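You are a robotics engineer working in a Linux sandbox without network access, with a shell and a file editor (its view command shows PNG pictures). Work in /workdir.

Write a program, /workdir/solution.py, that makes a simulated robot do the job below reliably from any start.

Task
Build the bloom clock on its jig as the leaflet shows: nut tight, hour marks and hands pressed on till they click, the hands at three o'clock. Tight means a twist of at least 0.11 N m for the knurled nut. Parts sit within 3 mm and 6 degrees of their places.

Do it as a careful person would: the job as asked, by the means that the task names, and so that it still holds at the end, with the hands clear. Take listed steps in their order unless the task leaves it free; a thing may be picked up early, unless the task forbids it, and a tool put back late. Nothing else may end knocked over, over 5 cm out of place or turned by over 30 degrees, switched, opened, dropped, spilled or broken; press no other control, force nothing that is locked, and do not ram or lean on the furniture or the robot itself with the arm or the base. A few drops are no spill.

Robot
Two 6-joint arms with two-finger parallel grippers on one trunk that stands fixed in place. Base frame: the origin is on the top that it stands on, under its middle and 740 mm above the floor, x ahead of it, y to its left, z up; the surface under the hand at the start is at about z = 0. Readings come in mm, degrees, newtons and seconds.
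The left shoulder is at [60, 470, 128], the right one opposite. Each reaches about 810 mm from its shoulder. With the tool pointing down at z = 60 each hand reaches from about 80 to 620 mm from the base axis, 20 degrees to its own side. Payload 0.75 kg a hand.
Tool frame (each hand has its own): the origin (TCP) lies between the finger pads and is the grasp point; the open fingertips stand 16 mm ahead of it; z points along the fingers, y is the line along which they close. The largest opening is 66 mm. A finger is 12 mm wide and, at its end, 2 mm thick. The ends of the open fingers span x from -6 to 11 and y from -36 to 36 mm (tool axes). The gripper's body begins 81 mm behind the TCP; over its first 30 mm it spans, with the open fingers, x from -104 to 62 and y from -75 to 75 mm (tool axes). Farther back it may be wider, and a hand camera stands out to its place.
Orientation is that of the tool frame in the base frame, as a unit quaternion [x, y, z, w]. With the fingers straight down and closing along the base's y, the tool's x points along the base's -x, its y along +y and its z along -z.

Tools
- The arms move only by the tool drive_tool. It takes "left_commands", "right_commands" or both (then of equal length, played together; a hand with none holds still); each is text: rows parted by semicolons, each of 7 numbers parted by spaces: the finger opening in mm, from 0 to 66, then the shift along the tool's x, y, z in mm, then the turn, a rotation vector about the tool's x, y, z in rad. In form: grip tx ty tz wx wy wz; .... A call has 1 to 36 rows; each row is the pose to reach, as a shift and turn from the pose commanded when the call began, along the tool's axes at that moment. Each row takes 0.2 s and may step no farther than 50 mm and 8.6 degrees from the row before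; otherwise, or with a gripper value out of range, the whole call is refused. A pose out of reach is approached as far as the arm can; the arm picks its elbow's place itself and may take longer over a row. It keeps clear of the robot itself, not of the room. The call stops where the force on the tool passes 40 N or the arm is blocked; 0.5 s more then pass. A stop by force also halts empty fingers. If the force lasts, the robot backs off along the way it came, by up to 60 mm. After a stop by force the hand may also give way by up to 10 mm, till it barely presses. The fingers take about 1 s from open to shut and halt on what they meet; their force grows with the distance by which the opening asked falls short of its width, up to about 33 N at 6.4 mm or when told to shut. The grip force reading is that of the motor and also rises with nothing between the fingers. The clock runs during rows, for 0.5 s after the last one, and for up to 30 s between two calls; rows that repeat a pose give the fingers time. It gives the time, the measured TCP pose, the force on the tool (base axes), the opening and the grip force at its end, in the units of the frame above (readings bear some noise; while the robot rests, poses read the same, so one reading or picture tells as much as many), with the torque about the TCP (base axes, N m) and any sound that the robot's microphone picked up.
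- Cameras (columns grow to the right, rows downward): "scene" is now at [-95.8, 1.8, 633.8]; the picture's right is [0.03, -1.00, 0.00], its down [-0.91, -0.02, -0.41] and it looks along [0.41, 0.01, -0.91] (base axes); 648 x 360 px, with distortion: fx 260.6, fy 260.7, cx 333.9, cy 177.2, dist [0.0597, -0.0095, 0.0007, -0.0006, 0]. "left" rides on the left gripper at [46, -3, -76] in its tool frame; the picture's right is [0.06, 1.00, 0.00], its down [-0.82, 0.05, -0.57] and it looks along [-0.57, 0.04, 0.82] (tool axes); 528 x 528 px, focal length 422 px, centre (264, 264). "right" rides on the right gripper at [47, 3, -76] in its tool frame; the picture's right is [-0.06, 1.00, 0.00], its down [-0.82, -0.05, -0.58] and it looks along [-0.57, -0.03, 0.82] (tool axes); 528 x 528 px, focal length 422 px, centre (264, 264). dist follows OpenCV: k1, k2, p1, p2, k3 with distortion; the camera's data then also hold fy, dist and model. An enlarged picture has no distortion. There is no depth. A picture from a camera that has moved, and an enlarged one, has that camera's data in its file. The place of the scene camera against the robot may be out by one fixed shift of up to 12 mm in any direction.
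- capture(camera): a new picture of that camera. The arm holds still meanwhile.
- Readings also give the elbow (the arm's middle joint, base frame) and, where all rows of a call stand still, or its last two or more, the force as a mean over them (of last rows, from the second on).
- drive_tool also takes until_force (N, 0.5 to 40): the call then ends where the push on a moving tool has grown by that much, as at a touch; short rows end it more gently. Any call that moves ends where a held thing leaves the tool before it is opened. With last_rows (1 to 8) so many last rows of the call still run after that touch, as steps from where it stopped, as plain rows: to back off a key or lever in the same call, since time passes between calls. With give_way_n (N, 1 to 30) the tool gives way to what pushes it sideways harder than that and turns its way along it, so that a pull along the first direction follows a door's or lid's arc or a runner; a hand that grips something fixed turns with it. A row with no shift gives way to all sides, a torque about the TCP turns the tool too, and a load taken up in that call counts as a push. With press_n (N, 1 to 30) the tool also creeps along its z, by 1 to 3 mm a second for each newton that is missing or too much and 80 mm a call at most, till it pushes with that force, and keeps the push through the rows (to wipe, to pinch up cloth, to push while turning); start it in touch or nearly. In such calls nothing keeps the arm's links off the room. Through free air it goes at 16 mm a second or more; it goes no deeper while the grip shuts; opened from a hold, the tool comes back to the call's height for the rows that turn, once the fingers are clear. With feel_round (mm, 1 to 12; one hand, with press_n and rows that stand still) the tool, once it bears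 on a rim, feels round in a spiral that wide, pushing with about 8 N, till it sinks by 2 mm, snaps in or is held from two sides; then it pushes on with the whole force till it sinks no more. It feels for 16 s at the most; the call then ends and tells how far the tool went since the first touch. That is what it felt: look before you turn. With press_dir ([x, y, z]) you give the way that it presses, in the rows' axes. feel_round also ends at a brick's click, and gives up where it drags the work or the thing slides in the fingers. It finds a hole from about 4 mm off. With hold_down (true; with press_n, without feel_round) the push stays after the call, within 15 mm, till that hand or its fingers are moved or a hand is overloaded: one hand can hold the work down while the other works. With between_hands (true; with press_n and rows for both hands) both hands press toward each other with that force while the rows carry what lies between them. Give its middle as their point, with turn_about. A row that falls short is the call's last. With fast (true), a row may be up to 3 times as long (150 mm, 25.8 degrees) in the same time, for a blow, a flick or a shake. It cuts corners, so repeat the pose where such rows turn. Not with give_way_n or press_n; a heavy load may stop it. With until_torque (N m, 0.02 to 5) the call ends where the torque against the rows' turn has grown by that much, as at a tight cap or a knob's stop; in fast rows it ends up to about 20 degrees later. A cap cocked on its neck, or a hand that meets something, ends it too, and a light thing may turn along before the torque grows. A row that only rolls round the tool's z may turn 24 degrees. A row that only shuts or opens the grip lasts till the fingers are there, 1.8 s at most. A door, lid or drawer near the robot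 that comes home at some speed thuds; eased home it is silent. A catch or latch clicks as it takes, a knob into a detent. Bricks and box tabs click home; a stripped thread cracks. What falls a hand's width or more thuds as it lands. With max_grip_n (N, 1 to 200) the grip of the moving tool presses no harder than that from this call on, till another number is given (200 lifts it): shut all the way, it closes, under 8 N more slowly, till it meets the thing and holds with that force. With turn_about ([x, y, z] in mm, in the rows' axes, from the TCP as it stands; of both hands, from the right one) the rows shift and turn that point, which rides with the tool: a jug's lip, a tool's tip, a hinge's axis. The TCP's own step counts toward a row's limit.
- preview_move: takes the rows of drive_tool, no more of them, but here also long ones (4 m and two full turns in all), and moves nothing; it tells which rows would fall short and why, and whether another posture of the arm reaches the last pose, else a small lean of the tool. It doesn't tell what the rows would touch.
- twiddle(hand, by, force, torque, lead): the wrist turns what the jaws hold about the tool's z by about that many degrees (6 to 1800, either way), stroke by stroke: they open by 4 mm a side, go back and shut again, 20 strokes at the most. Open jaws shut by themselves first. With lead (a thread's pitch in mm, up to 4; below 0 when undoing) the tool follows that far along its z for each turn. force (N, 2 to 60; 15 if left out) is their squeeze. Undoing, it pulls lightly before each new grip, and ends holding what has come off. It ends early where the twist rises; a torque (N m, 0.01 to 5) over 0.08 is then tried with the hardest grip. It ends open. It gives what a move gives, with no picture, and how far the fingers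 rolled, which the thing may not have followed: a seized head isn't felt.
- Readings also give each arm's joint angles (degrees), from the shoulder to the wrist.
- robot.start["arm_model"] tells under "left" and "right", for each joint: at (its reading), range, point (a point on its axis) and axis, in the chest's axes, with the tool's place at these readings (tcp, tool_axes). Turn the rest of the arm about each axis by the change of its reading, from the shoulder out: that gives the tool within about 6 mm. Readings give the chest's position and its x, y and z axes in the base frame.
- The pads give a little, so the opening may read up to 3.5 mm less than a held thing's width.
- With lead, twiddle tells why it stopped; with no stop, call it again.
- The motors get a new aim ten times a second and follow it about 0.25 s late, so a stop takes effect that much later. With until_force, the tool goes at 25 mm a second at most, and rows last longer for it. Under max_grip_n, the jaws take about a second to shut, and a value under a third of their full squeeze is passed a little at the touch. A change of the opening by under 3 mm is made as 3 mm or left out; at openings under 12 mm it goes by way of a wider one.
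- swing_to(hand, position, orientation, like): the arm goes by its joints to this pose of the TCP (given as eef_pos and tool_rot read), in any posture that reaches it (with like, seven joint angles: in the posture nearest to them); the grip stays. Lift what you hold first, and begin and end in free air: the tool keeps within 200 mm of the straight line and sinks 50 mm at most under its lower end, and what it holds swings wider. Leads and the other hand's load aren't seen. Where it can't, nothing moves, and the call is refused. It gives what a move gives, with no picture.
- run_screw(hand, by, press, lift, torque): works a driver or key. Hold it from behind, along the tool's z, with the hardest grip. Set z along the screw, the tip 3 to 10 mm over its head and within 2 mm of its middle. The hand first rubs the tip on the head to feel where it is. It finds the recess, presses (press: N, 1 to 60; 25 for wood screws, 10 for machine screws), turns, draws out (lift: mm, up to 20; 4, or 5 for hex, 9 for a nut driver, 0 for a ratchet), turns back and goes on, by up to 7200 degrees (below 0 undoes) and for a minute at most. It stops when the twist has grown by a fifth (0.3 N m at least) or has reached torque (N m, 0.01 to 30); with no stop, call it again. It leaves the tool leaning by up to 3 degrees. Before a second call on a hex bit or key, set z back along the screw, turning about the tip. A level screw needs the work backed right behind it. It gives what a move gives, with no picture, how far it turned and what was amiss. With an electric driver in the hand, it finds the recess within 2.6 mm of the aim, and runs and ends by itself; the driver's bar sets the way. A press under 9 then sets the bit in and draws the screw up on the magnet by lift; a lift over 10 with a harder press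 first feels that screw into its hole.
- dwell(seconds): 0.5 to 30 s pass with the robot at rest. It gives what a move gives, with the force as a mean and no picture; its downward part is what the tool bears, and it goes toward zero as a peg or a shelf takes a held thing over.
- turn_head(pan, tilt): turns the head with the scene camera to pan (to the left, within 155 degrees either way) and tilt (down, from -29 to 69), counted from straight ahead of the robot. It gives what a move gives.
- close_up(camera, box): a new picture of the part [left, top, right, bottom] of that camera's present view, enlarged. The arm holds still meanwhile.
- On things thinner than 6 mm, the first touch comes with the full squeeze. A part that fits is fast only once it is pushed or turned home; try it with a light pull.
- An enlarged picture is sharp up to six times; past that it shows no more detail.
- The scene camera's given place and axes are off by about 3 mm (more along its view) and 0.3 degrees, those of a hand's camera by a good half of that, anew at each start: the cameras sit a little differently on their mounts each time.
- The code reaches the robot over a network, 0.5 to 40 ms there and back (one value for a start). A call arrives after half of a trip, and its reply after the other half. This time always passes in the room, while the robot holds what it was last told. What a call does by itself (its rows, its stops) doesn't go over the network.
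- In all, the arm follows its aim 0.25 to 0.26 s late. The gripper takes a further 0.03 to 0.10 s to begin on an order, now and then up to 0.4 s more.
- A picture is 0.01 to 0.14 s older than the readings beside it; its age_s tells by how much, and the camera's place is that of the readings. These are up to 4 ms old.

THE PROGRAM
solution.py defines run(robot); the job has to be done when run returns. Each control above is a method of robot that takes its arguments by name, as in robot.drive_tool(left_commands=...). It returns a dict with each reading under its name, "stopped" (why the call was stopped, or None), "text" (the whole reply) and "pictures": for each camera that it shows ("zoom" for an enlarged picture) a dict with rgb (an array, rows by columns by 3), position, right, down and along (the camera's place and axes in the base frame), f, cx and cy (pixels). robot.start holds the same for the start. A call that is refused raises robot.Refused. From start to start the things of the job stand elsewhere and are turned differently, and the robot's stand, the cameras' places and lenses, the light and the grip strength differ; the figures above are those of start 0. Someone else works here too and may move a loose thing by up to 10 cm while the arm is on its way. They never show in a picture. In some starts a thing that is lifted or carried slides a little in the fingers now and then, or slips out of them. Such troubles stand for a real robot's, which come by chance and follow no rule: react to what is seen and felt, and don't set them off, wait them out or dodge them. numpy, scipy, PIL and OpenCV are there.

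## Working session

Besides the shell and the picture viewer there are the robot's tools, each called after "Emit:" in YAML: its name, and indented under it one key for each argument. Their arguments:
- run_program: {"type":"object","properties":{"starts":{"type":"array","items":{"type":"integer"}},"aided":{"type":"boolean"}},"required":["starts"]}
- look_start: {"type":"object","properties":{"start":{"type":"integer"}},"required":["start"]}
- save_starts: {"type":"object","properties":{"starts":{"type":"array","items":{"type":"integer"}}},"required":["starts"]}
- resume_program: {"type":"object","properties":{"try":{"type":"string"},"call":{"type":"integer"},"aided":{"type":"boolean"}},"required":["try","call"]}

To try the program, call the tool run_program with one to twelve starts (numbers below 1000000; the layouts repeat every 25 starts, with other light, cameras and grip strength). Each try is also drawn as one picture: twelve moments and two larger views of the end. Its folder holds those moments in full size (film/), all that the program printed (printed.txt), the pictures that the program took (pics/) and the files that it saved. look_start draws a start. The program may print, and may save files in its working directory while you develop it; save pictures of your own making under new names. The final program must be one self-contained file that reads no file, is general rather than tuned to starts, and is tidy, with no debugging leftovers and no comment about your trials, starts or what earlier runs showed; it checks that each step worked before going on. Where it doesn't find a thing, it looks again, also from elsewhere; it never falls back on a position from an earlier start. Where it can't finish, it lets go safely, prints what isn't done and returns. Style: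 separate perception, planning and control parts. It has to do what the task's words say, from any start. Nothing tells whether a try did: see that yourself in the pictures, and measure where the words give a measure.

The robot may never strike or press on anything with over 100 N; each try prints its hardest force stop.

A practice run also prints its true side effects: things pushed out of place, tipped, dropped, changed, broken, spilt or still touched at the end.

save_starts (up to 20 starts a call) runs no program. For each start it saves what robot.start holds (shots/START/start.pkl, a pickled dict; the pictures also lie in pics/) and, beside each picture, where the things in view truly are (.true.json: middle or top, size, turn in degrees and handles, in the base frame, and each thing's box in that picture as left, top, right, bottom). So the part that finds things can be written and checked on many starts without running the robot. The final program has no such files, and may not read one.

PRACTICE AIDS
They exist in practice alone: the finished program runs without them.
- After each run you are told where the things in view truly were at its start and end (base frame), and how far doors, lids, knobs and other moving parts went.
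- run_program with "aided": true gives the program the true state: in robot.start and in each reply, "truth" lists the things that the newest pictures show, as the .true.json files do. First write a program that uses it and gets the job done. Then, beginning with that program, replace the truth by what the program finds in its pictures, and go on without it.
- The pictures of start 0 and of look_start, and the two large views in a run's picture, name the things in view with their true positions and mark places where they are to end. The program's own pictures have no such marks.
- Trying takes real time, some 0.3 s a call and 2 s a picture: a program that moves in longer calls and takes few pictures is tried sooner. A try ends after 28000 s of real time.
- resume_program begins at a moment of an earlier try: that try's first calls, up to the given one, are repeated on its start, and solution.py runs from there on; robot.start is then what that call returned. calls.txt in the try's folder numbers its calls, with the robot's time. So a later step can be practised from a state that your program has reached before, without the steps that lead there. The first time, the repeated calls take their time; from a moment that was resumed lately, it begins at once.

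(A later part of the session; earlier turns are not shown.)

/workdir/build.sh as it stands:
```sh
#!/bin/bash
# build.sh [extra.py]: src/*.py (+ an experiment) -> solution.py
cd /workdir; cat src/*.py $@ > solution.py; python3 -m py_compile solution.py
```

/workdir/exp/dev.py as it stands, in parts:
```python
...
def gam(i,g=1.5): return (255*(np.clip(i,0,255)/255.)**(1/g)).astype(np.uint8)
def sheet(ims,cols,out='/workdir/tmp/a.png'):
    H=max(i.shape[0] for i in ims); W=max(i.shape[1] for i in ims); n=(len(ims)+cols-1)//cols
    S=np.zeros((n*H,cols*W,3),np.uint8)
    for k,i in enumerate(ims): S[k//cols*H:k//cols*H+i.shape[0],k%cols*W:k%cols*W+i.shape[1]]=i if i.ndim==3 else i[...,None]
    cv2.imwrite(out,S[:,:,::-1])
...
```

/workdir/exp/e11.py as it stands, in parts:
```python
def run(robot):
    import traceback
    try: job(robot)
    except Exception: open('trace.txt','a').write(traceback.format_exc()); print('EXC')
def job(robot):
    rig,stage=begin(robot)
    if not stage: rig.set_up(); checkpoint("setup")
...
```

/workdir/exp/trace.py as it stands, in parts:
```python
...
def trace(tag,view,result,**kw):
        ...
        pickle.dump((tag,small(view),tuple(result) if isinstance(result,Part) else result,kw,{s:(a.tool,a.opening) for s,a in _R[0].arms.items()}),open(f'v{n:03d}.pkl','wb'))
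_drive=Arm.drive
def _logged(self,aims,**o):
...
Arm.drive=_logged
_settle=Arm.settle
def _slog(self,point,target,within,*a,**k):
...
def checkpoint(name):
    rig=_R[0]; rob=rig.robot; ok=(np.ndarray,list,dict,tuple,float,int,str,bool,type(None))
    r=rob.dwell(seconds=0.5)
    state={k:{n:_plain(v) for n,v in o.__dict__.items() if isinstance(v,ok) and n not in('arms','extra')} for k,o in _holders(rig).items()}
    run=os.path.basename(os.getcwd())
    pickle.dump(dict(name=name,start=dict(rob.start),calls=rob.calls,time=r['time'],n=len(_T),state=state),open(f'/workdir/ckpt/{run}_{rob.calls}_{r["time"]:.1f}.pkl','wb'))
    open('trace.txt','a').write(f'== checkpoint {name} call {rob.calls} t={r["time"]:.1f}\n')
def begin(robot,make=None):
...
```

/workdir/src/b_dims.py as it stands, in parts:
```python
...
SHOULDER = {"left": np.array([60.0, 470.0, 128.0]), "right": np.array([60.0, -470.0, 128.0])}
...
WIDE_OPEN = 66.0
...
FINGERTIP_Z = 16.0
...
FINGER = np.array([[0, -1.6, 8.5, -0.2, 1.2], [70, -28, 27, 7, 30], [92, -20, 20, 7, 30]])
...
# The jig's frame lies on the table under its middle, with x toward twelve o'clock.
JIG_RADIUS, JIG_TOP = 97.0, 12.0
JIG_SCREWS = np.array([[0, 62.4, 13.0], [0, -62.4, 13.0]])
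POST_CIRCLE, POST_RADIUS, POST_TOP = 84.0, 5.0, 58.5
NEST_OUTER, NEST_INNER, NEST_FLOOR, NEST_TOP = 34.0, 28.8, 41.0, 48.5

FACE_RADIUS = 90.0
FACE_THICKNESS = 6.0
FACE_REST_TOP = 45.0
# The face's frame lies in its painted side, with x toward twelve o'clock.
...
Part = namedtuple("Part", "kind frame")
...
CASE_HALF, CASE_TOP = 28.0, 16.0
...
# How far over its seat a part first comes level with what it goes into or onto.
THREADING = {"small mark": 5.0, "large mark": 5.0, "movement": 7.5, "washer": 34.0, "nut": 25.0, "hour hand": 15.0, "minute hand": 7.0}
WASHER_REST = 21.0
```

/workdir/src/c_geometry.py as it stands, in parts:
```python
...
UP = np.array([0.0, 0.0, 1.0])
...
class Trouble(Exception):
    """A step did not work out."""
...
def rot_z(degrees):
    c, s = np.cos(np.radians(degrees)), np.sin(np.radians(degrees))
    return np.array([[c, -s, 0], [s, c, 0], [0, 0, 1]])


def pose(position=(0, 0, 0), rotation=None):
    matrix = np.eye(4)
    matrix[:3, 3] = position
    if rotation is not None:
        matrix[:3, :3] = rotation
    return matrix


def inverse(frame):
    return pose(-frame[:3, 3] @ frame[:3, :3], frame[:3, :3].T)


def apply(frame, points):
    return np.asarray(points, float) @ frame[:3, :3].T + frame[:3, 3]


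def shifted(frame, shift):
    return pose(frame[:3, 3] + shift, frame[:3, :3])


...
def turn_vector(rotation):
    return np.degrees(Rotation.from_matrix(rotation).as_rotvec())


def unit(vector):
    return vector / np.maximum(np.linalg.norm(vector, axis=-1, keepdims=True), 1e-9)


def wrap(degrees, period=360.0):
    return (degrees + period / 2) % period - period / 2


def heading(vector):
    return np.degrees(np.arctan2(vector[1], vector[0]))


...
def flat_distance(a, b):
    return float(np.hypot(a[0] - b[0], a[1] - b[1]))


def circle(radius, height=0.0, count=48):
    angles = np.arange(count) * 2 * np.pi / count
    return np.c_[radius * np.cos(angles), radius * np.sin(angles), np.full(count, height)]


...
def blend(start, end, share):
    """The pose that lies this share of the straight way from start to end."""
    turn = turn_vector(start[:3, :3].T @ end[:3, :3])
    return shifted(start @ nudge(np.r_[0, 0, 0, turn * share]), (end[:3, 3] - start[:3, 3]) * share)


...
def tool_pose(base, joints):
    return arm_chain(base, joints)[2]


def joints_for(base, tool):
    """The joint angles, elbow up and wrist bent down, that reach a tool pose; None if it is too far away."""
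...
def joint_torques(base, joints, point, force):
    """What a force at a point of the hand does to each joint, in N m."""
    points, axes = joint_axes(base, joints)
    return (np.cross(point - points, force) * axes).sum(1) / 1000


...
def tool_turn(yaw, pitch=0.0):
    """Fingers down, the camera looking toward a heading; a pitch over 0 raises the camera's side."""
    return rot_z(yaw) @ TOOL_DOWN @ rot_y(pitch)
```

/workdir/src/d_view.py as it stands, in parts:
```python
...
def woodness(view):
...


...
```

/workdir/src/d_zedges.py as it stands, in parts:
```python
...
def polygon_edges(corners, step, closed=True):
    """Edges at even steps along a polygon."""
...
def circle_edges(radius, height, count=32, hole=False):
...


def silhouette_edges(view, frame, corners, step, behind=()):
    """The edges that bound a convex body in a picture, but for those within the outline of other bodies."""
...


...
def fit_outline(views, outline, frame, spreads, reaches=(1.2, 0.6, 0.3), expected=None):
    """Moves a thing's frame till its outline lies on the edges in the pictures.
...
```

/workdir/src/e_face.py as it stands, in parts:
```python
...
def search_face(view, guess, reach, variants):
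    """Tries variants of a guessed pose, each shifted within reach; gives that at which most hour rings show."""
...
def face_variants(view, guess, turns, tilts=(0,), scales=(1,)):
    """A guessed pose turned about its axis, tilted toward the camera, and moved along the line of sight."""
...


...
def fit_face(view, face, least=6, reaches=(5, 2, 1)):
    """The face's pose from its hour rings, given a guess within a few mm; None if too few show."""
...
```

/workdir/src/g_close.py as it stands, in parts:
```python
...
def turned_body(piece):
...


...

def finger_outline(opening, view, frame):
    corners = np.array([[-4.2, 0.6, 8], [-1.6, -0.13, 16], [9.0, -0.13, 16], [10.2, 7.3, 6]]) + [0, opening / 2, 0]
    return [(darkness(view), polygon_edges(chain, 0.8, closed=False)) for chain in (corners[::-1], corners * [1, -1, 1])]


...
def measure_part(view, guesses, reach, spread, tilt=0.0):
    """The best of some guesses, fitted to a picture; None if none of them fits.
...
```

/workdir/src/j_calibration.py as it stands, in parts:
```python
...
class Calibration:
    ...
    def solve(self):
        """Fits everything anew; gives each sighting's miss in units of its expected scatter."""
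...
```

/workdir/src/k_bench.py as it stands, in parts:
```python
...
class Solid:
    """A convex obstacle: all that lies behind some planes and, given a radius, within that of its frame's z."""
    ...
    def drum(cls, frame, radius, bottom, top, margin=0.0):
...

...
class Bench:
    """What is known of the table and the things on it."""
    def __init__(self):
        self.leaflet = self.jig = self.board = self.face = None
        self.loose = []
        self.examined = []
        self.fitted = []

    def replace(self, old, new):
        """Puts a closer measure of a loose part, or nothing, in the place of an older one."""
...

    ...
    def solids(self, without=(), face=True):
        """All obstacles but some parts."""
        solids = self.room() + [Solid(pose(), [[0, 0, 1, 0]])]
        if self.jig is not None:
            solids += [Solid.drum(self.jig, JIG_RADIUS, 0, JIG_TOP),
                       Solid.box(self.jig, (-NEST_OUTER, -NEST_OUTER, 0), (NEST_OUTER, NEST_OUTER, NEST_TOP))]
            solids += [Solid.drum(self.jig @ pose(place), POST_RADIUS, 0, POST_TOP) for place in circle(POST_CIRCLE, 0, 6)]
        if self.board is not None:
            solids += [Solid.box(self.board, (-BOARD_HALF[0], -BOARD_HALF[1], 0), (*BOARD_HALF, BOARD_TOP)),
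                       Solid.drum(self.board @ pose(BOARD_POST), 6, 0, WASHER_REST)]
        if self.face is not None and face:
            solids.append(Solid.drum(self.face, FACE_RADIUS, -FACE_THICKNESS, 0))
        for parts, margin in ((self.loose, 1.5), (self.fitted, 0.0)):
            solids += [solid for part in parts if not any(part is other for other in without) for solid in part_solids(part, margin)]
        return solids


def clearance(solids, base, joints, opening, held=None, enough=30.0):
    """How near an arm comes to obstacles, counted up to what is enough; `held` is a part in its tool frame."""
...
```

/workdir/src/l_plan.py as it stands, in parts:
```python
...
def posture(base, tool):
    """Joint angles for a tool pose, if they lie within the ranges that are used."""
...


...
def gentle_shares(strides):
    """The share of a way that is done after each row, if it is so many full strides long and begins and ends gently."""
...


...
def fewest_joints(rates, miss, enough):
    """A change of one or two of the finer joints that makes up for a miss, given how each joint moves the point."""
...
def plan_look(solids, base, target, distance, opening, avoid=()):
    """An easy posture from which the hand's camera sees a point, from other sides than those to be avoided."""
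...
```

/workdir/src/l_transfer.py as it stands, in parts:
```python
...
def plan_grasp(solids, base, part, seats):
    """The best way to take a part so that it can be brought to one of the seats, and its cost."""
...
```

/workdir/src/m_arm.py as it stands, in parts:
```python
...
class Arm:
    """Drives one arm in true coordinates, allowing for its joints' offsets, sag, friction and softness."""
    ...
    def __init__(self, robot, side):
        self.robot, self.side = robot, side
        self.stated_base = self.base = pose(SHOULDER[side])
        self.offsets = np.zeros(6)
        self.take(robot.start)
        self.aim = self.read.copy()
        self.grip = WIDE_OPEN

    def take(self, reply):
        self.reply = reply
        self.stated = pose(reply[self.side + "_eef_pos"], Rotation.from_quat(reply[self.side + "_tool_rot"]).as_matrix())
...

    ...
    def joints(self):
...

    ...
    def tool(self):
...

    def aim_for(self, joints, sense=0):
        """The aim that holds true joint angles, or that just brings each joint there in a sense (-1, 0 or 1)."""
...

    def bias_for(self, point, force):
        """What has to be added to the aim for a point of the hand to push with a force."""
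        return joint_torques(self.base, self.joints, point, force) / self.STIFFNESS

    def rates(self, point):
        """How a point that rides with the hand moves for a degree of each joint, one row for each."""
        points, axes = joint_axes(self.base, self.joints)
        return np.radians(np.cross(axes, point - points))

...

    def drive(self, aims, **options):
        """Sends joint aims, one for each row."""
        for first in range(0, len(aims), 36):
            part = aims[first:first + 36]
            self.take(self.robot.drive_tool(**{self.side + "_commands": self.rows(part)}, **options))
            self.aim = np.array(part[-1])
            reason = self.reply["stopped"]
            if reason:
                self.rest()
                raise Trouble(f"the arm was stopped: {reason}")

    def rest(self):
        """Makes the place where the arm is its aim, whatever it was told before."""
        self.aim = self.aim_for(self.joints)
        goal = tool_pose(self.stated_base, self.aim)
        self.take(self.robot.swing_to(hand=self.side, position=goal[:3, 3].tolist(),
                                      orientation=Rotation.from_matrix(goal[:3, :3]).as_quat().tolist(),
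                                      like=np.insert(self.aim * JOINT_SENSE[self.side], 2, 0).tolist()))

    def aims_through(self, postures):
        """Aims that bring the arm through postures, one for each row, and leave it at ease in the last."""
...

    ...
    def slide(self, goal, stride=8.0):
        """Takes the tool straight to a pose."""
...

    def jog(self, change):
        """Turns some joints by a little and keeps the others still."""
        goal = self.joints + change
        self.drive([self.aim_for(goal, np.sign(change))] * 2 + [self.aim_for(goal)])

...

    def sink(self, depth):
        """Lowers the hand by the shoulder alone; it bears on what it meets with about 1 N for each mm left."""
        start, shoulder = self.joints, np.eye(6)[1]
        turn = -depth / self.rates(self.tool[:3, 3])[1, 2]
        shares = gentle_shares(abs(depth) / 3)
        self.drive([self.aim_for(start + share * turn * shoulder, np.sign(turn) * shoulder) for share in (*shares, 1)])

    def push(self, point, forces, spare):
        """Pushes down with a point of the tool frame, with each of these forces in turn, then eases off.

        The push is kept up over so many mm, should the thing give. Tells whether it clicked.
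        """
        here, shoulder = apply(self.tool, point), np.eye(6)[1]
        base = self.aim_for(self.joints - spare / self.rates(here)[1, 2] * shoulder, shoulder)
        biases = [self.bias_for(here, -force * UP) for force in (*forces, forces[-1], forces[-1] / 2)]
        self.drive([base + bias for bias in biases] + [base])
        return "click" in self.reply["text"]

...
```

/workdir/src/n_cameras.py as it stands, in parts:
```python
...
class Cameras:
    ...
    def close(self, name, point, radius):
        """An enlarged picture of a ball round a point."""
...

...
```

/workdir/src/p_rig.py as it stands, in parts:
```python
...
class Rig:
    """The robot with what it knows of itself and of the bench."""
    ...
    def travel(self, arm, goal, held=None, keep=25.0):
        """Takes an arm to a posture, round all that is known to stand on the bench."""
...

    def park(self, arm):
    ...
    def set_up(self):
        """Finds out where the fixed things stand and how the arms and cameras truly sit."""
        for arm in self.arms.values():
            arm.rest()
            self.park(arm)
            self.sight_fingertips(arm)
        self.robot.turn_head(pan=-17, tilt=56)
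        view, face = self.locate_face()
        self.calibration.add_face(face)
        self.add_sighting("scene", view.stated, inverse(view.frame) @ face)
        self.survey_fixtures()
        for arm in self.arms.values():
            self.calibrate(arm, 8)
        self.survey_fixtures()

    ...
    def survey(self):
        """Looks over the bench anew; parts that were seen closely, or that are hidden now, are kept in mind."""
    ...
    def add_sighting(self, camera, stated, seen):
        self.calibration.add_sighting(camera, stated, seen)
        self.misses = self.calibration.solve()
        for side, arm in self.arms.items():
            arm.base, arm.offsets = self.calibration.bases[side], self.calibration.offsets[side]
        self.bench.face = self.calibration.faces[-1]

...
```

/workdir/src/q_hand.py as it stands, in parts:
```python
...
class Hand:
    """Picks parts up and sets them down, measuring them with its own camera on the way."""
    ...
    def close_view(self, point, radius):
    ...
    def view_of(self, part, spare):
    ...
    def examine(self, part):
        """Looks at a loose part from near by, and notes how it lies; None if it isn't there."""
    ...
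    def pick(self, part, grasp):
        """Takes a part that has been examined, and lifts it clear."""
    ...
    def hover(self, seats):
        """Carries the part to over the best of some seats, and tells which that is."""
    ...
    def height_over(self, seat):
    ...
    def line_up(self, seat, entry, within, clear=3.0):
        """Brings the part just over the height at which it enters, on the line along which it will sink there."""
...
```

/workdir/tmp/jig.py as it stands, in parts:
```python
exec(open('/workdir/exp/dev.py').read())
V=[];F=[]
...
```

View /workdir/tmp/a.png

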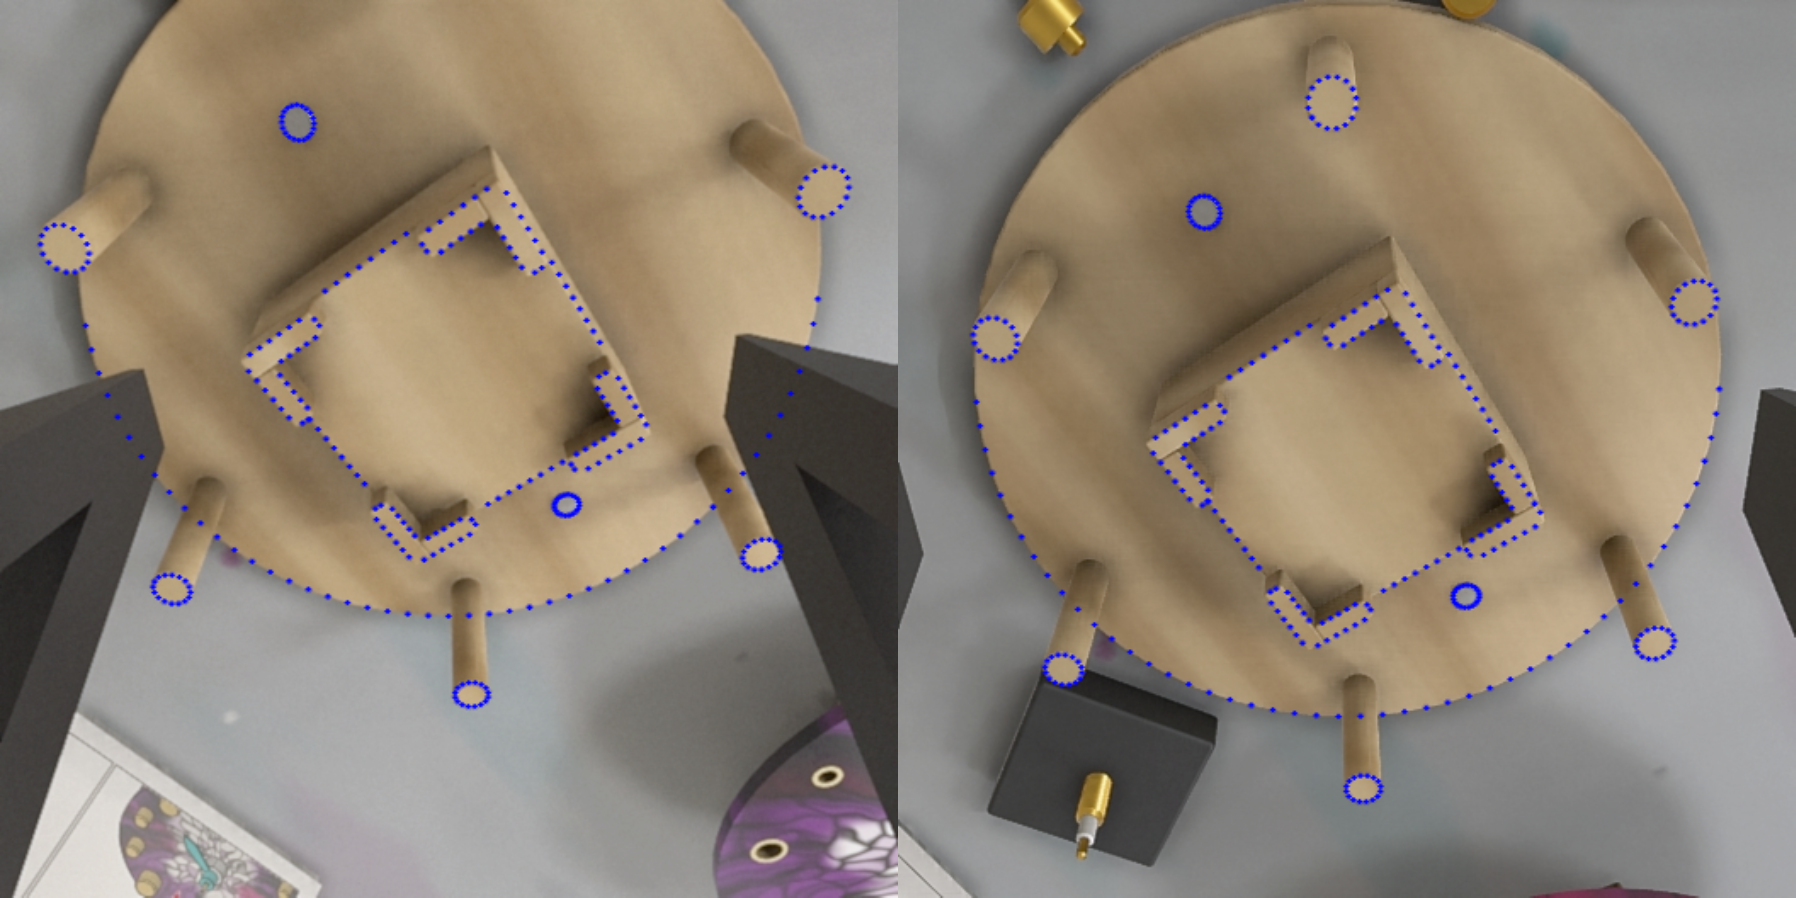

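```bash
cd /workdir
python3 - <<'EOF'
import re
def sub(f,a,b,n=1):
    s=open(f).read(); assert a in s,(f,a); open(f,'w').write(s.replace(a,b) if n==0 else s.replace(a,b,n))
sub('src/b_dims.py','JIG_RADIUS, JIG_TOP = 97.0, 12.0','JIG_RADIUS, JIG_TOP = 95.0, 12.0')
sub('src/b_dims.py','[[0, 62.4, 13.0], [0, -62.4, 13.0]]','[[0, 62.1, 13.0], [0, -62.1, 13.0]]')
sub('src/b_dims.py','84.0, 5.0, 58.5','84.0, 5.0, 58.8')
sub('src/b_dims.py','NEST_OUTER, NEST_INNER, NEST_FLOOR, NEST_TOP = 34.0, 28.8, 41.0, 48.5','NEST_OUTER, NEST_INNER, NEST_GAP, NEST_FLOOR, NEST_TOP = 33.9, 28.75, 14.2, 40.0, 48.5')
sub('src/b_dims.py','"movement": 7.5','"movement": 8.5')
sub('src/g_close.py','def finger_outline(','''def jig_outline(view, frame):
    base = turned_body([(JIG_RADIUS, 0), (JIG_RADIUS, JIG_TOP - 0.5)])
    tops = [circle_edges(POST_RADIUS - 0.4, POST_TOP, 12) + [place, np.zeros(3)] for place in circle(POST_CIRCLE, 0, 6)]
    bracket = [(NEST_OUTER, NEST_GAP), (NEST_OUTER, NEST_OUTER), (NEST_GAP, NEST_OUTER),
               (NEST_GAP, NEST_INNER), (NEST_INNER, NEST_INNER), (NEST_INNER, NEST_GAP)]
    tops += [polygon_edges(np.c_[bracket, np.full(6, NEST_TOP)] @ rot_z(turn), 3) for turn in range(0, 360, 90)]
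    return [(woodness(view), silhouette_edges(view, frame, base, 6)), (view.rgb, np.concatenate(tops))]


def finger_outline(''')
s=open('src/m_arm.py').read()
a=s.index('    def bias_for'); b=s.index('    def rates')
s=s[:a]+'''    def bias_for(self, joints, point, force):
        """What has to be added to the aim, in a posture, for a point of the tool frame to push with a force."""
        return joint_torques(self.base, joints, apply(tool_pose(self.base, joints), point), force) / self.STIFFNESS

'''+s[b:]
a=s.index('    def drive('); b=s.index('    def rest(')
s=s[:a]+'''    def drive(self, aims, **options):
        drive_together({self: aims}, **options)

'''+s[b:]
a=s.index('    def jog('); b=s.index('    def sink(')
s=s[:a]+'''    def jog(self, change, point):
        """Turns some joints by a little and keeps the others still; learns from where a point of the tool frame gets to."""
        before, sense = apply(self.tool, point), np.sign(change)
        goal, turned = self.joints + change, np.flatnonzero(change)
        entries = (sense[turned] > 0).astype(int), turned
        urge = np.zeros(6)
        urge[turned] = sense[turned] * self.sticking[entries]
        self.drive([self.aim_for(goal, sense) + urge] * 2 + [self.aim_for(goal) + urge / 2])
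        rates = self.rates(before)[turned]
        lacking = change[turned] - np.linalg.lstsq(rates.T, apply(self.tool, point) - before, rcond=None)[0]
        self.sticking[entries] = np.clip(self.sticking[entries] + 0.6 * sense[turned] * lacking, -0.1, 0.35)

    def settle(self, point, target, within, way=None, slack=None):
        """Brings a point of the tool frame onto a line through a target, and, given a slack, that near along it.

        Unless another way is given, the line is that along which the shoulder alone moves the point.
        """
        for attempt in range(16):
            here = apply(self.tool, point)
            rates = self.rates(here)
            line = unit(rates[1] if way is None else way)
            miss = target - here
            along = miss @ line
            aside = miss - along * line
            ease = 1 + max(0, attempt - 5) / 10
            short = slack is not None and abs(along) > slack * ease
            if np.linalg.norm(aside) < within * ease and not short:
                return True
            change = np.array([0, short * along / (rates[1] @ line), 0, 0, 0, 0])
            rates -= np.outer(rates @ line, line)
            self.jog(change + fewest_joints(rates, aside - change @ rates, 0.7 * within), point)
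        return False

'''+s[b:]
s=s.replace('''        biases = [self.bias_for(here, -force * UP) for''','''        biases = [self.bias_for(self.joints, point, -force * UP) for''')
s=s.replace('''        self.grip = WIDE_OPEN

''','''        self.grip = WIDE_OPEN
        self.sticking = np.zeros((2, 6))  # degrees by which each joint has turned out to stick beyond that, either way

''',1)
s+='''

def drive_together(aims, **options):
    """Sends joint aims, one for each row, to one arm or to both."""
    robot, count = next((arm.robot, len(rows)) for arm, rows in aims.items())
    for first in range(0, count, 36):
        parts = {arm: rows[first:first + 36] for arm, rows in aims.items()}
        reply = robot.drive_tool(**{arm.side + "_commands": arm.rows(rows) for arm, rows in parts.items()}, **options)
        for arm, rows in parts.items():
            arm.take(reply)
            arm.aim = np.array(rows[-1])
        if reply["stopped"]:
            for arm in aims:
                arm.rest()
            raise Trouble(f"an arm was stopped: {reply['stopped']}")
'''
open('src/m_arm.py','w').write(s)
s=open('exp/trace.py').read()
a=s.index('_drive=Arm.drive'); b=s.index('_settle=Arm.settle')
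s=s[:a]+'''_drive=drive_together
def drive_together(aims,**o):
    try: _drive(aims,**o)
    finally:
        for self,rows in aims.items():
            r=self.reply; extra=[l for l in r['text'].split('\\n') if not l.startswith(('left','right','time','chest','head'))]
            open('drive.txt','a').write(f"{r['time']:.1f} {self.side[0]} n={len(rows)} {self.tool[:3,3]} q={self.joints.round(1)} F={np.array(r[self.side+'_wrist_force'])} op={self.opening} gf={r[self.side+'_grasp_force']} {r['stopped'] or ''} {extra or ''}\\n")
'''+s[b:]
s+='''
def run(robot):
    import traceback
    try: job(robot)
    except Exception: open('trace.txt','a').write(traceback.format_exc()); print('EXC')
'''
open('exp/trace.py','w').write(s)
EOF
ls runs/020_start0/pics | head -50 | tr '\n' ' '
```

```text
000_left.json 000_left.png 000_right.json 000_right.png 000_scene.json 000_scene.png 003_zoom.json 003_zoom.png 004_zoom.json 004_zoom.png 006_zoom.json 006_zoom.png 007_zoom.json 007_zoom.png 009_scene.json 009_scene.png 010_zoom.json 010_zoom.png 011_scene.json 011_scene.png 012_zoom.json 012_zoom.png 013_zoom.json 013_zoom.png 014_zoom.json 014_zoom.png 015_zoom.json 015_zoom.png 016_zoom.json 016_zoom.png 017_zoom.json 017_zoom.png 018_zoom.json 018_zoom.png 019_zoom.json 019_zoom.png 020_zoom.json 020_zoom.png 021_zoom.json 021_zoom.png 022_zoom.json 022_zoom.png 023_zoom.json 023_zoom.png 024_zoom.json 024_zoom.png 025_zoom.json 025_zoom.png 026_zoom.json 026_zoom.png 
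```

```bash
cd /workdir; python3 - <<'EOF'
exec(open('/workdir/exp/dev.py').read())
fs=sorted(glob.glob('runs/020_start0/pics/*zoom.png'))
ims=[]
for f in fs:
    n=int(os.path.basename(f)[:3])
    if 25<n<64:
        im=cv2.imread(f)[:,:,::-1]
        if im.shape[0]==im.shape[1]:
            im=cv2.resize(gam(im,1.3),(400,400),interpolation=cv2.INTER_AREA); cv2.putText(im,str(n),(5,20),0,.6,(255,255,0),2); ims.append(im)
print(len(ims)); sheet(ims[:16:2]+ims[1:8:2],4)
EOF
```

```text
12
```

View /workdir/tmp/a.png

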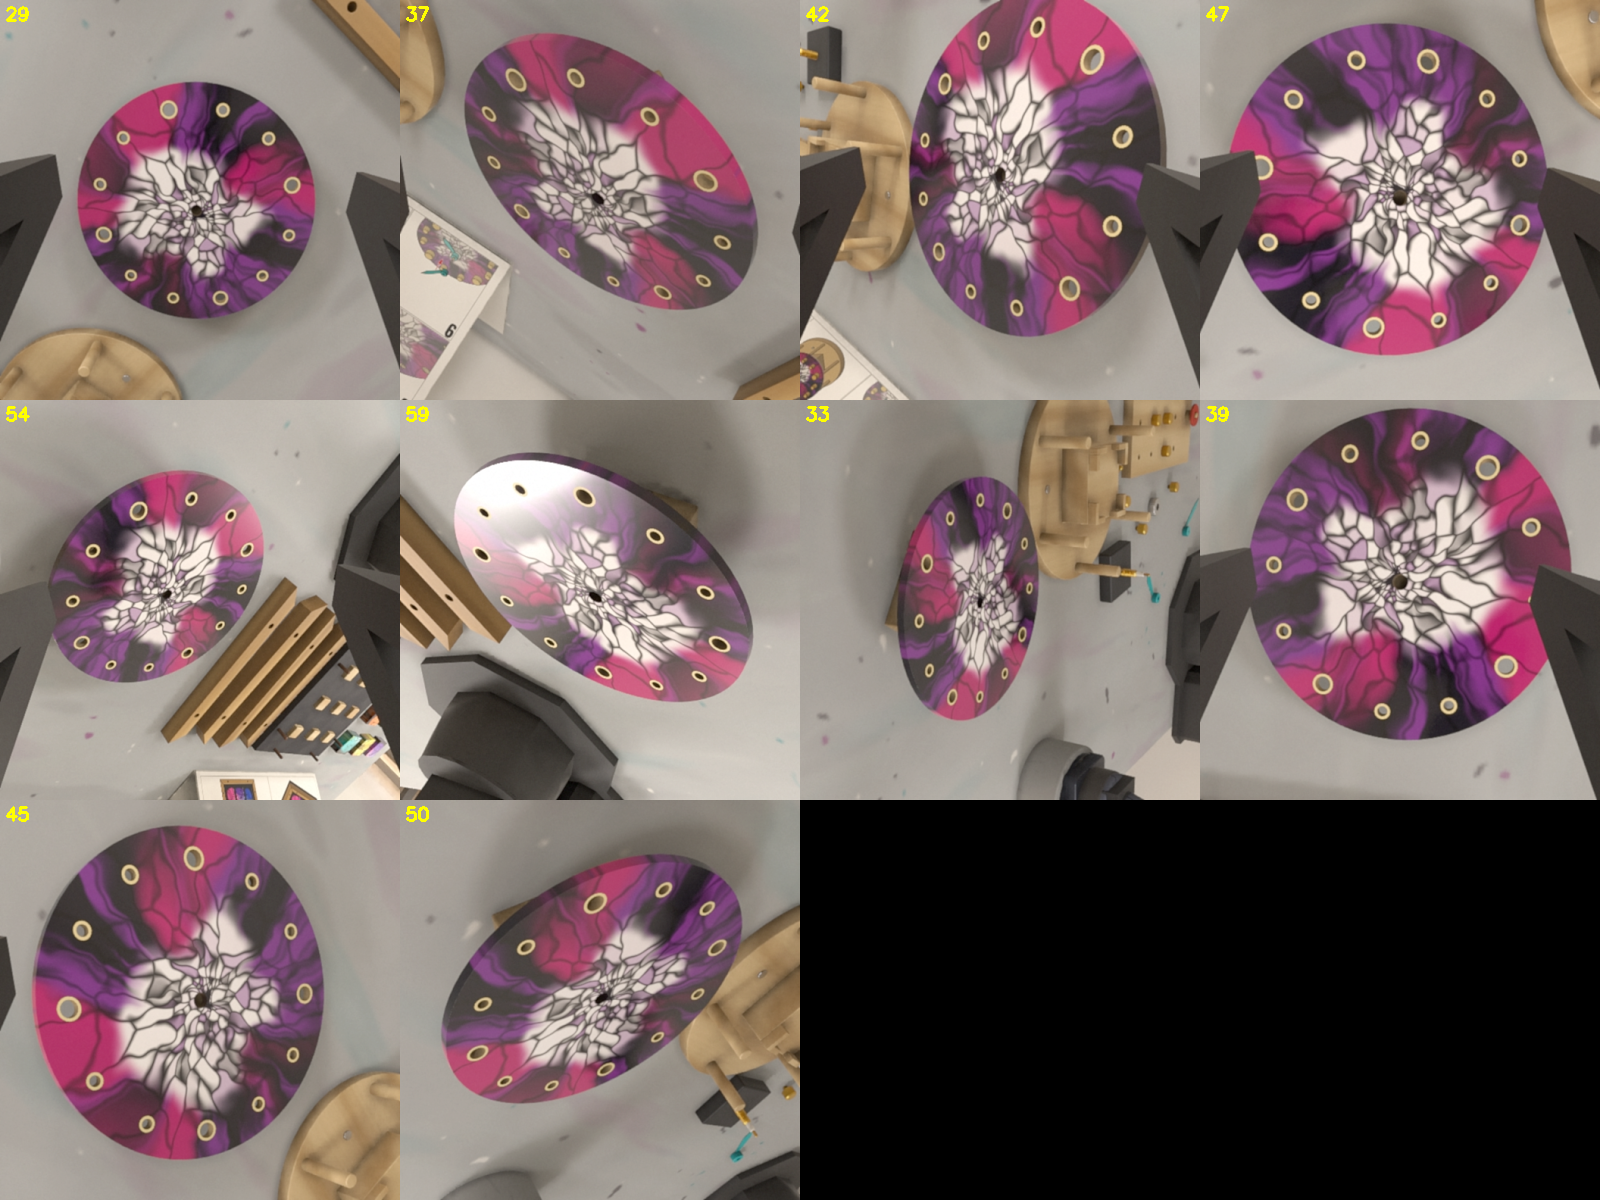

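```bash
cd /workdir; python3 - <<'EOF'
def sub(f,a,b,n=1):
    s=open(f).read(); assert a in s,(f,a); open(f,'w').write(s.replace(a,b) if n==0 else s.replace(a,b,n))
sub('src/b_dims.py','FACE_REST_TOP = 45.0','FACE_REST_RADIUS, FACE_REST_TOP = 70.0, 45.0')
sub('src/k_bench.py','self.leaflet = self.jig = self.board = self.face = None','self.leaflet = self.jig = self.board = self.face = self.face_rest = None')
sub('src/k_bench.py','''        if self.face is not None and face:''','''        if self.face_rest is not None:
            solids.append(Solid.drum(self.face_rest, FACE_REST_RADIUS, 0, FACE_REST_TOP))
        if self.face is not None and face:''')
sub('src/p_rig.py','''        self.add_sighting("scene", view.stated, inverse(view.frame) @ face)
''','''        self.add_sighting("scene", view.stated, inverse(view.frame) @ face)
        self.bench.face_rest = pose(face[:3, 3] * [1, 1, 0])
''')
sub('src/p_rig.py','        self.misses = self.calibration.solve()','        self.calibration.solve()')
EOF
cat > src/l_zface.py <<'EOF'


# ======================================================================================
# Planning: the face between two hands
# ======================================================================================

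RIM_OPENING = 50.0
RIM_LEAN = 26.0
RIM_GAP = 9.0


def rim_point(bite):
    """The point of the tool frame between the fingers' far edges, this high over their ends."""
    return np.array([np.interp(bite, FINGER[:, 0], FINGER[:, 1]), 0, FINGERTIP_Z - bite])


def tool_at_rim(bearing, bite, gap=0.0):
    """In the face's frame, the pose of a hand whose two fingers lean under the rim at a bearing, or stand off it by a gap."""
    half = RIM_OPENING / 2 + np.interp(bite, FINGER[:, 0], FINGER[:, 3])
    turn = tool_turn(bearing + 180, -RIM_LEAN)
    touch = rot_z(bearing) @ [np.sqrt(FACE_RADIUS ** 2 - half ** 2) + gap, 0, -FACE_THICKNESS]
    return pose(touch - turn @ rim_point(bite), turn)


def plan_rim_hold(solids, bases, face, seat, bite):
    """For each hand, the bearing in the face's frame at which it best takes the face to bring it to its seat."""
    def spread(bearing):
        return {"left": bearing, "right": bearing + 180}

    def cost(bearing):
        total = 0.0
        for (side, own), frame in product(spread(bearing).items(), (face, seat)):
            tools = [frame @ tool_at_rim(own, bite, gap) for gap in (0, RIM_GAP)] + [shifted(frame @ tool_at_rim(own, bite), 50 * UP)]
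            postures = [posture(bases[side], tool) for tool in tools]
            if any(joints is None for joints in postures):
                return np.inf
            room = min(clearance(solids, bases[side], joints, RIM_OPENING, None, 10) for joints in postures)
            total += np.inf if room < 1.5 else max(map(strain, postures)) + (10 - room) / 2
        return total

    least, bearing = min((cost(bearing), bearing) for bearing in range(20, 161, 5))
    if least == np.inf:
        raise Trouble("there is no room for both hands at the face's rim")
    return spread(bearing)
EOF
cat > src/r_pair.py <<'EOF'


# ======================================================================================
# Control: carrying the face with both hands
# ======================================================================================

class Pair:
    """Carries the face level between the open fingers of both hands, which press lightly on its rim."""

    SQUEEZE = 5.0

    def __init__(self, rig):
        self.rig, self.bench, self.arms = rig, rig.bench, rig.arms
        self.frame = self.bearings = None
        self.bite = self.gap = self.squeeze = 0.0

    def move(self, frame, gap=0.0, squeeze=SQUEEZE, stride=10.0):
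        """Takes the frame that the hands stand round to a new pose, changing their gap and their squeeze on the way."""
        step = inverse(self.frame) @ frame
        shares = gentle_shares(max(np.linalg.norm(step[:3, 3]) / stride, np.linalg.norm(turn_vector(step[:3, :3])) / 2.5,
                                   abs(gap - self.gap) / 3, abs(squeeze - self.squeeze)))
        aims = {}
        for side, arm in self.arms.items():
            postures, biases = [], []
            for share in shares:
                between = blend(self.frame, frame, share)
                postures.append(joints_for(arm.base, between @ tool_at_rim(self.bearings[side], self.bite, self.gap + share * (gap - self.gap))))
                if postures[-1] is None:
                    raise Trouble("a pose is out of reach")
                inward = -between[:3, :3] @ rot_z(self.bearings[side])[:, 0]
                biases.append(arm.bias_for(postures[-1], rim_point(self.bite), inward * (self.squeeze + share * (squeeze - self.squeeze))))
            aims[arm] = list(arm.aims_through(postures) + np.array(biases + biases[-1:] * 2))
        self.frame, self.gap, self.squeeze = frame, gap, squeeze
        drive_together(aims)

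    def see(self, guess):
        """The face's pose from the scene camera, if it is about where it is thought to be."""
        view = self.rig.cameras.close("scene", guess[:3, 3], 110)
        face = fit_face(view, search_face(view, guess, 10, face_variants(view, guess, np.arange(-4.5, 5, 1.5), (-4, 0, 4), (0.985, 1, 1.015))))
        trace("face", view, face, off=None if face is None else face[:3, 3] - guess[:3, 3], turn=None if face is None else turn_vector(face[:3, :3] @ guess[:3, :3].T))
        if face is None:
            raise Trouble("the face is not where it should be")
        return face

    def take(self, seat):
        """Closes both hands on the face's rim."""
        self.frame = pose(self.bench.face[:3, 3], rot_z(heading(self.bench.face[:3, 0])))
        self.bite, self.gap, self.squeeze = np.clip(self.frame[2, 3] - FACE_THICKNESS - 3, 0, 10), RIM_GAP, 0.0
        self.bearings = plan_rim_hold(self.bench.solids(face=False), {side: arm.base for side, arm in self.arms.items()}, self.frame, seat, self.bite)
        ground, self.frame = self.frame, shifted(self.frame, 40 * UP)
        for side, arm in self.arms.items():
            arm.grip = RIM_OPENING
            self.rig.travel(arm, posture(arm.base, self.frame @ tool_at_rim(self.bearings[side], self.bite, RIM_GAP)))
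        if flat_distance(self.see(ground)[:3, 3], ground[:3, 3]) > 3:
            raise Trouble("the face has been moved")
        self.move(ground, RIM_GAP, 0)
        self.move(ground, 0, 0)
        self.move(ground)

    def bring_to(self, goal, within):
        """Moves the face till it is seen at a pose."""
        for _ in range(6):
            face = self.see(self.frame if self.seen is None else self.seen)
            miss, turn = goal[:3, 3] - face[:3, 3], wrap(heading(goal[:3, 0]) - heading(face[:3, 0]))
            self.seen = goal
            if np.hypot(*miss[:2]) < within and abs(miss[2]) < 2 and abs(turn) < 1:
                return
            self.move(pose(self.frame[:3, 3] + miss, rot_z(turn) @ self.frame[:3, :3]))

    def let_go(self):
        self.move(self.frame, 0, 0)
        self.move(self.frame, RIM_GAP, 0)
        self.move(shifted(self.frame, 40 * UP), RIM_GAP, 0)
EOF
cat > exp/e12.py <<'EOF'
def make(robot):
    rig=Rig(robot); rig.extra=dict(hand=Hand(rig,'right'),pair=Pair(rig)); return rig
def fetch(H,kind,seats):
    rig,B=H.rig,H.bench
    for k in range(3):
        try:
            rig.survey()
            part=H.examine([p for p in B.loose if p.kind==kind][0])
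            if part is None: continue
            cost,grasp=plan_grasp(B.solids([part]),H.arm.base,part,seats)
            H.pick(part,grasp); return
        except Trouble as t: trace('trouble',None,None,why=str(t))
def job(robot):
    rig,stage=begin(robot,make); B=rig.bench; H=rig.extra['hand']; P=rig.extra['pair']; a=H.arm
    order=[None,'setup','movement','washer','face']; at=order.index(stage)
    if at<1: rig.set_up(); checkpoint("setup")
    if at<2:
        rig.travel(a,plan_look(B.solids(),a.base,B.jig[:3,3]+52*UP,200,66))
        v=H.close_view(B.jig[:3,3]+30*UP,110); j,share=fit_outline([v],jig_outline,B.jig,(2,2,.5,0,0,1),(3,1.5,.8,.4)); trace('jig',v,j,d=j[:3,3]-B.jig[:3,3],share=share); B.jig=j
        seats=[(0,B.jig@pose(NEST_FLOOR*UP))]
        fetch(H,'movement',seats); seat=H.hover(seats)
        H.line_up(seat,8.5,0.3); a.sink(H.height_over(seat)+2); trace('sunk',None,None,h=H.height_over(seat),off=apply(inverse(seat)@a.tool@H.held.frame,[0,0,0]))
        p=H.let_go(); v=H.view_of(p,6); m=measure_part(v,[Part('movement',seat)],4,.7); trace('left',v,m,part=Part('movement',seat)); B.fitted.append(m or Part('movement',seat))
        checkpoint('movement')
    M=B.fitted[0].frame
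    if at<3:
        seats=[(0,pose(M[:3,3]+CASE_TOP*UP))]
        fetch(H,'washer',seats); seat=H.hover(seats)
        H.line_up(seat,34,0.5); a.slide(shifted(seat@inverse(H.held.frame),22*UP)); a.settle(H.held.frame[:3,3],seat[:3,3]+17*UP,.3)
        a.sink(H.height_over(seat)-1.5); trace('sunk',None,None,h=H.height_over(seat),off=apply(inverse(seat)@a.tool@H.held.frame,[0,0,0]))
        p=H.let_go(); v=H.view_of(p,6); m=measure_part(v,[Part('washer',seat)],4,.7); trace('left',v,m,part=Part('washer',seat)); B.fitted.append(Part('washer',seat))
        rig.park(a); checkpoint('washer')
    if at<4:
        seat=pose(M[:3,3]+(CASE_TOP+3+FACE_THICKNESS)*UP,B.jig[:3,:3])
        P.take(seat); P.seen=None; trace('bearing',None,None,b=P.bearings['left']); P.see(P.frame)
        high=seat[2,3]+31+8
        P.move(shifted(P.frame,(high-P.frame[2,3])*UP)); P.see(P.frame)
        P.move(shifted(seat,39*UP),stride=20); P.bring_to(shifted(seat,39*UP),1.0)
        P.move(shifted(P.frame,-19*UP)); P.seen=shifted(seat,20*UP); P.bring_to(shifted(seat,20*UP),.6)
        P.move(shifted(P.frame,-21*UP),stride=4); P.see(seat)
        P.let_go(); P.see(seat)
EOF
./build.sh exp/trace.py exp/e12.py
python3 - <<'EOF'
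exec(open('/workdir/exp/dev.py').read())
B=Bench(); 
for jig,face,yaw in (((307,-60),(250,177),-34),((310,-59),(362,171),-4),((358,-110),(346,81),-2),((358,-110),(250,200),35),((300,-110),(400,150),-35),((290,-140),(400,150),35)):
    B.jig=pose([*jig,0]); F=pose([*face,51],rot_z(yaw)); B.face_rest=pose([*face,0]); S=pose([*jig,65])
    bases={s:pose(SHOULDER[s]) for s in SHOULDER}
    t=time.time()
    try:
        b=plan_rim_hold(B.solids(face=False),bases,F,S,10); print(b,time.time()-t)
        for s in b: print(s,posture(bases[s],F@tool_at_rim(b[s],10)).round(),posture(bases[s],S@tool_at_rim(b[s],10)).round())
    except Trouble as e: print(e)
print(tool_at_rim(0,10))
EOF
```

```text
{'left': 90, 'right': 270} 0.23044967651367188
left [-26.   7. 123. -31.  58. 116.] [-55.  21.  97. -22.  42.  50.]
right [ 80.  36.  75. -14.  46.  32.] [ 43.   7. 119.  30.  40. -68.]
{'left': 65, 'right': 245} 0.19151639938354492
left [-20.  21. 102. -28.  65. 113.] [-48.  32.  79. -27.  61.  79.]
right [66. 41. 66. -3. 47.  7.] [ 55.   1. 127.  10.  27. -18.]
{'left': 115, 'right': 295} 0.1827075481414795
left [-46.   4. 126. -21.  26.  38.] [-62.  29.  85.  -2.  40.   4.]
right [ 47.  40.  68.  27.  64. -76.] [  28.   20.   99.   29.   63. -102.]
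there is no room for both hands at the face's rim
{'left': 90, 'right': 270} 0.14515137672424316
left [-21.  31.  84. -26.  73. 113.] [-59.  28.  87. -19.  44.  42.]
right [63. 41. 67. -5. 47. 11.] [ 37.   1. 127.  33.  40. -77.]
there is no room for both hands at the face's rim
[[ 0.9  -0.   -0.44 93.67]
 [-0.   -1.    0.   -0.  ]
 [-0.44  0.   -0.9  -2.96]
 [ 0.    0.    0.    1.  ]]
```

```bash
cd /workdir; ls shots | tr '\n' ' '; python3 - <<'EOF'
exec(open('/workdir/exp/dev.py').read())
for s in range(20):
    T={}
    for f in glob.glob(f'shots/{s}/pics/*.true.json'):
        d=json.load(open(f)); d=d if isinstance(d,list) else d.get('things',d)
        for t in d: T.setdefault(t['name'],t)
    if s==0: print(T['painted clock face'])
    f=T.get('painted clock face'); w=T.get('rubber washer')
    print(s,f and (f['middle'],f.get('turn_deg',f.get('turn'))), w and (w['middle'],w.get('turn_deg',w.get('turn'))))
EOF
```

```text
0 1 10 11 12 13 14 15 16 17 18 19 2 3 4 5 6 7 8 9 {'name': 'painted clock face', 'centre': [250.0, 177.0, 48.0], 'size': [180.0, 180.0, 6.0], 'yaw': -124.0, 'tilt': 0, 'foot_top_z': [45.0, 51.0], 'box': [231, 114, 303, 176]}Traceback (most recent call last):
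  File "<stdin>", line 9, in <module>
KeyError: 'middle'
```

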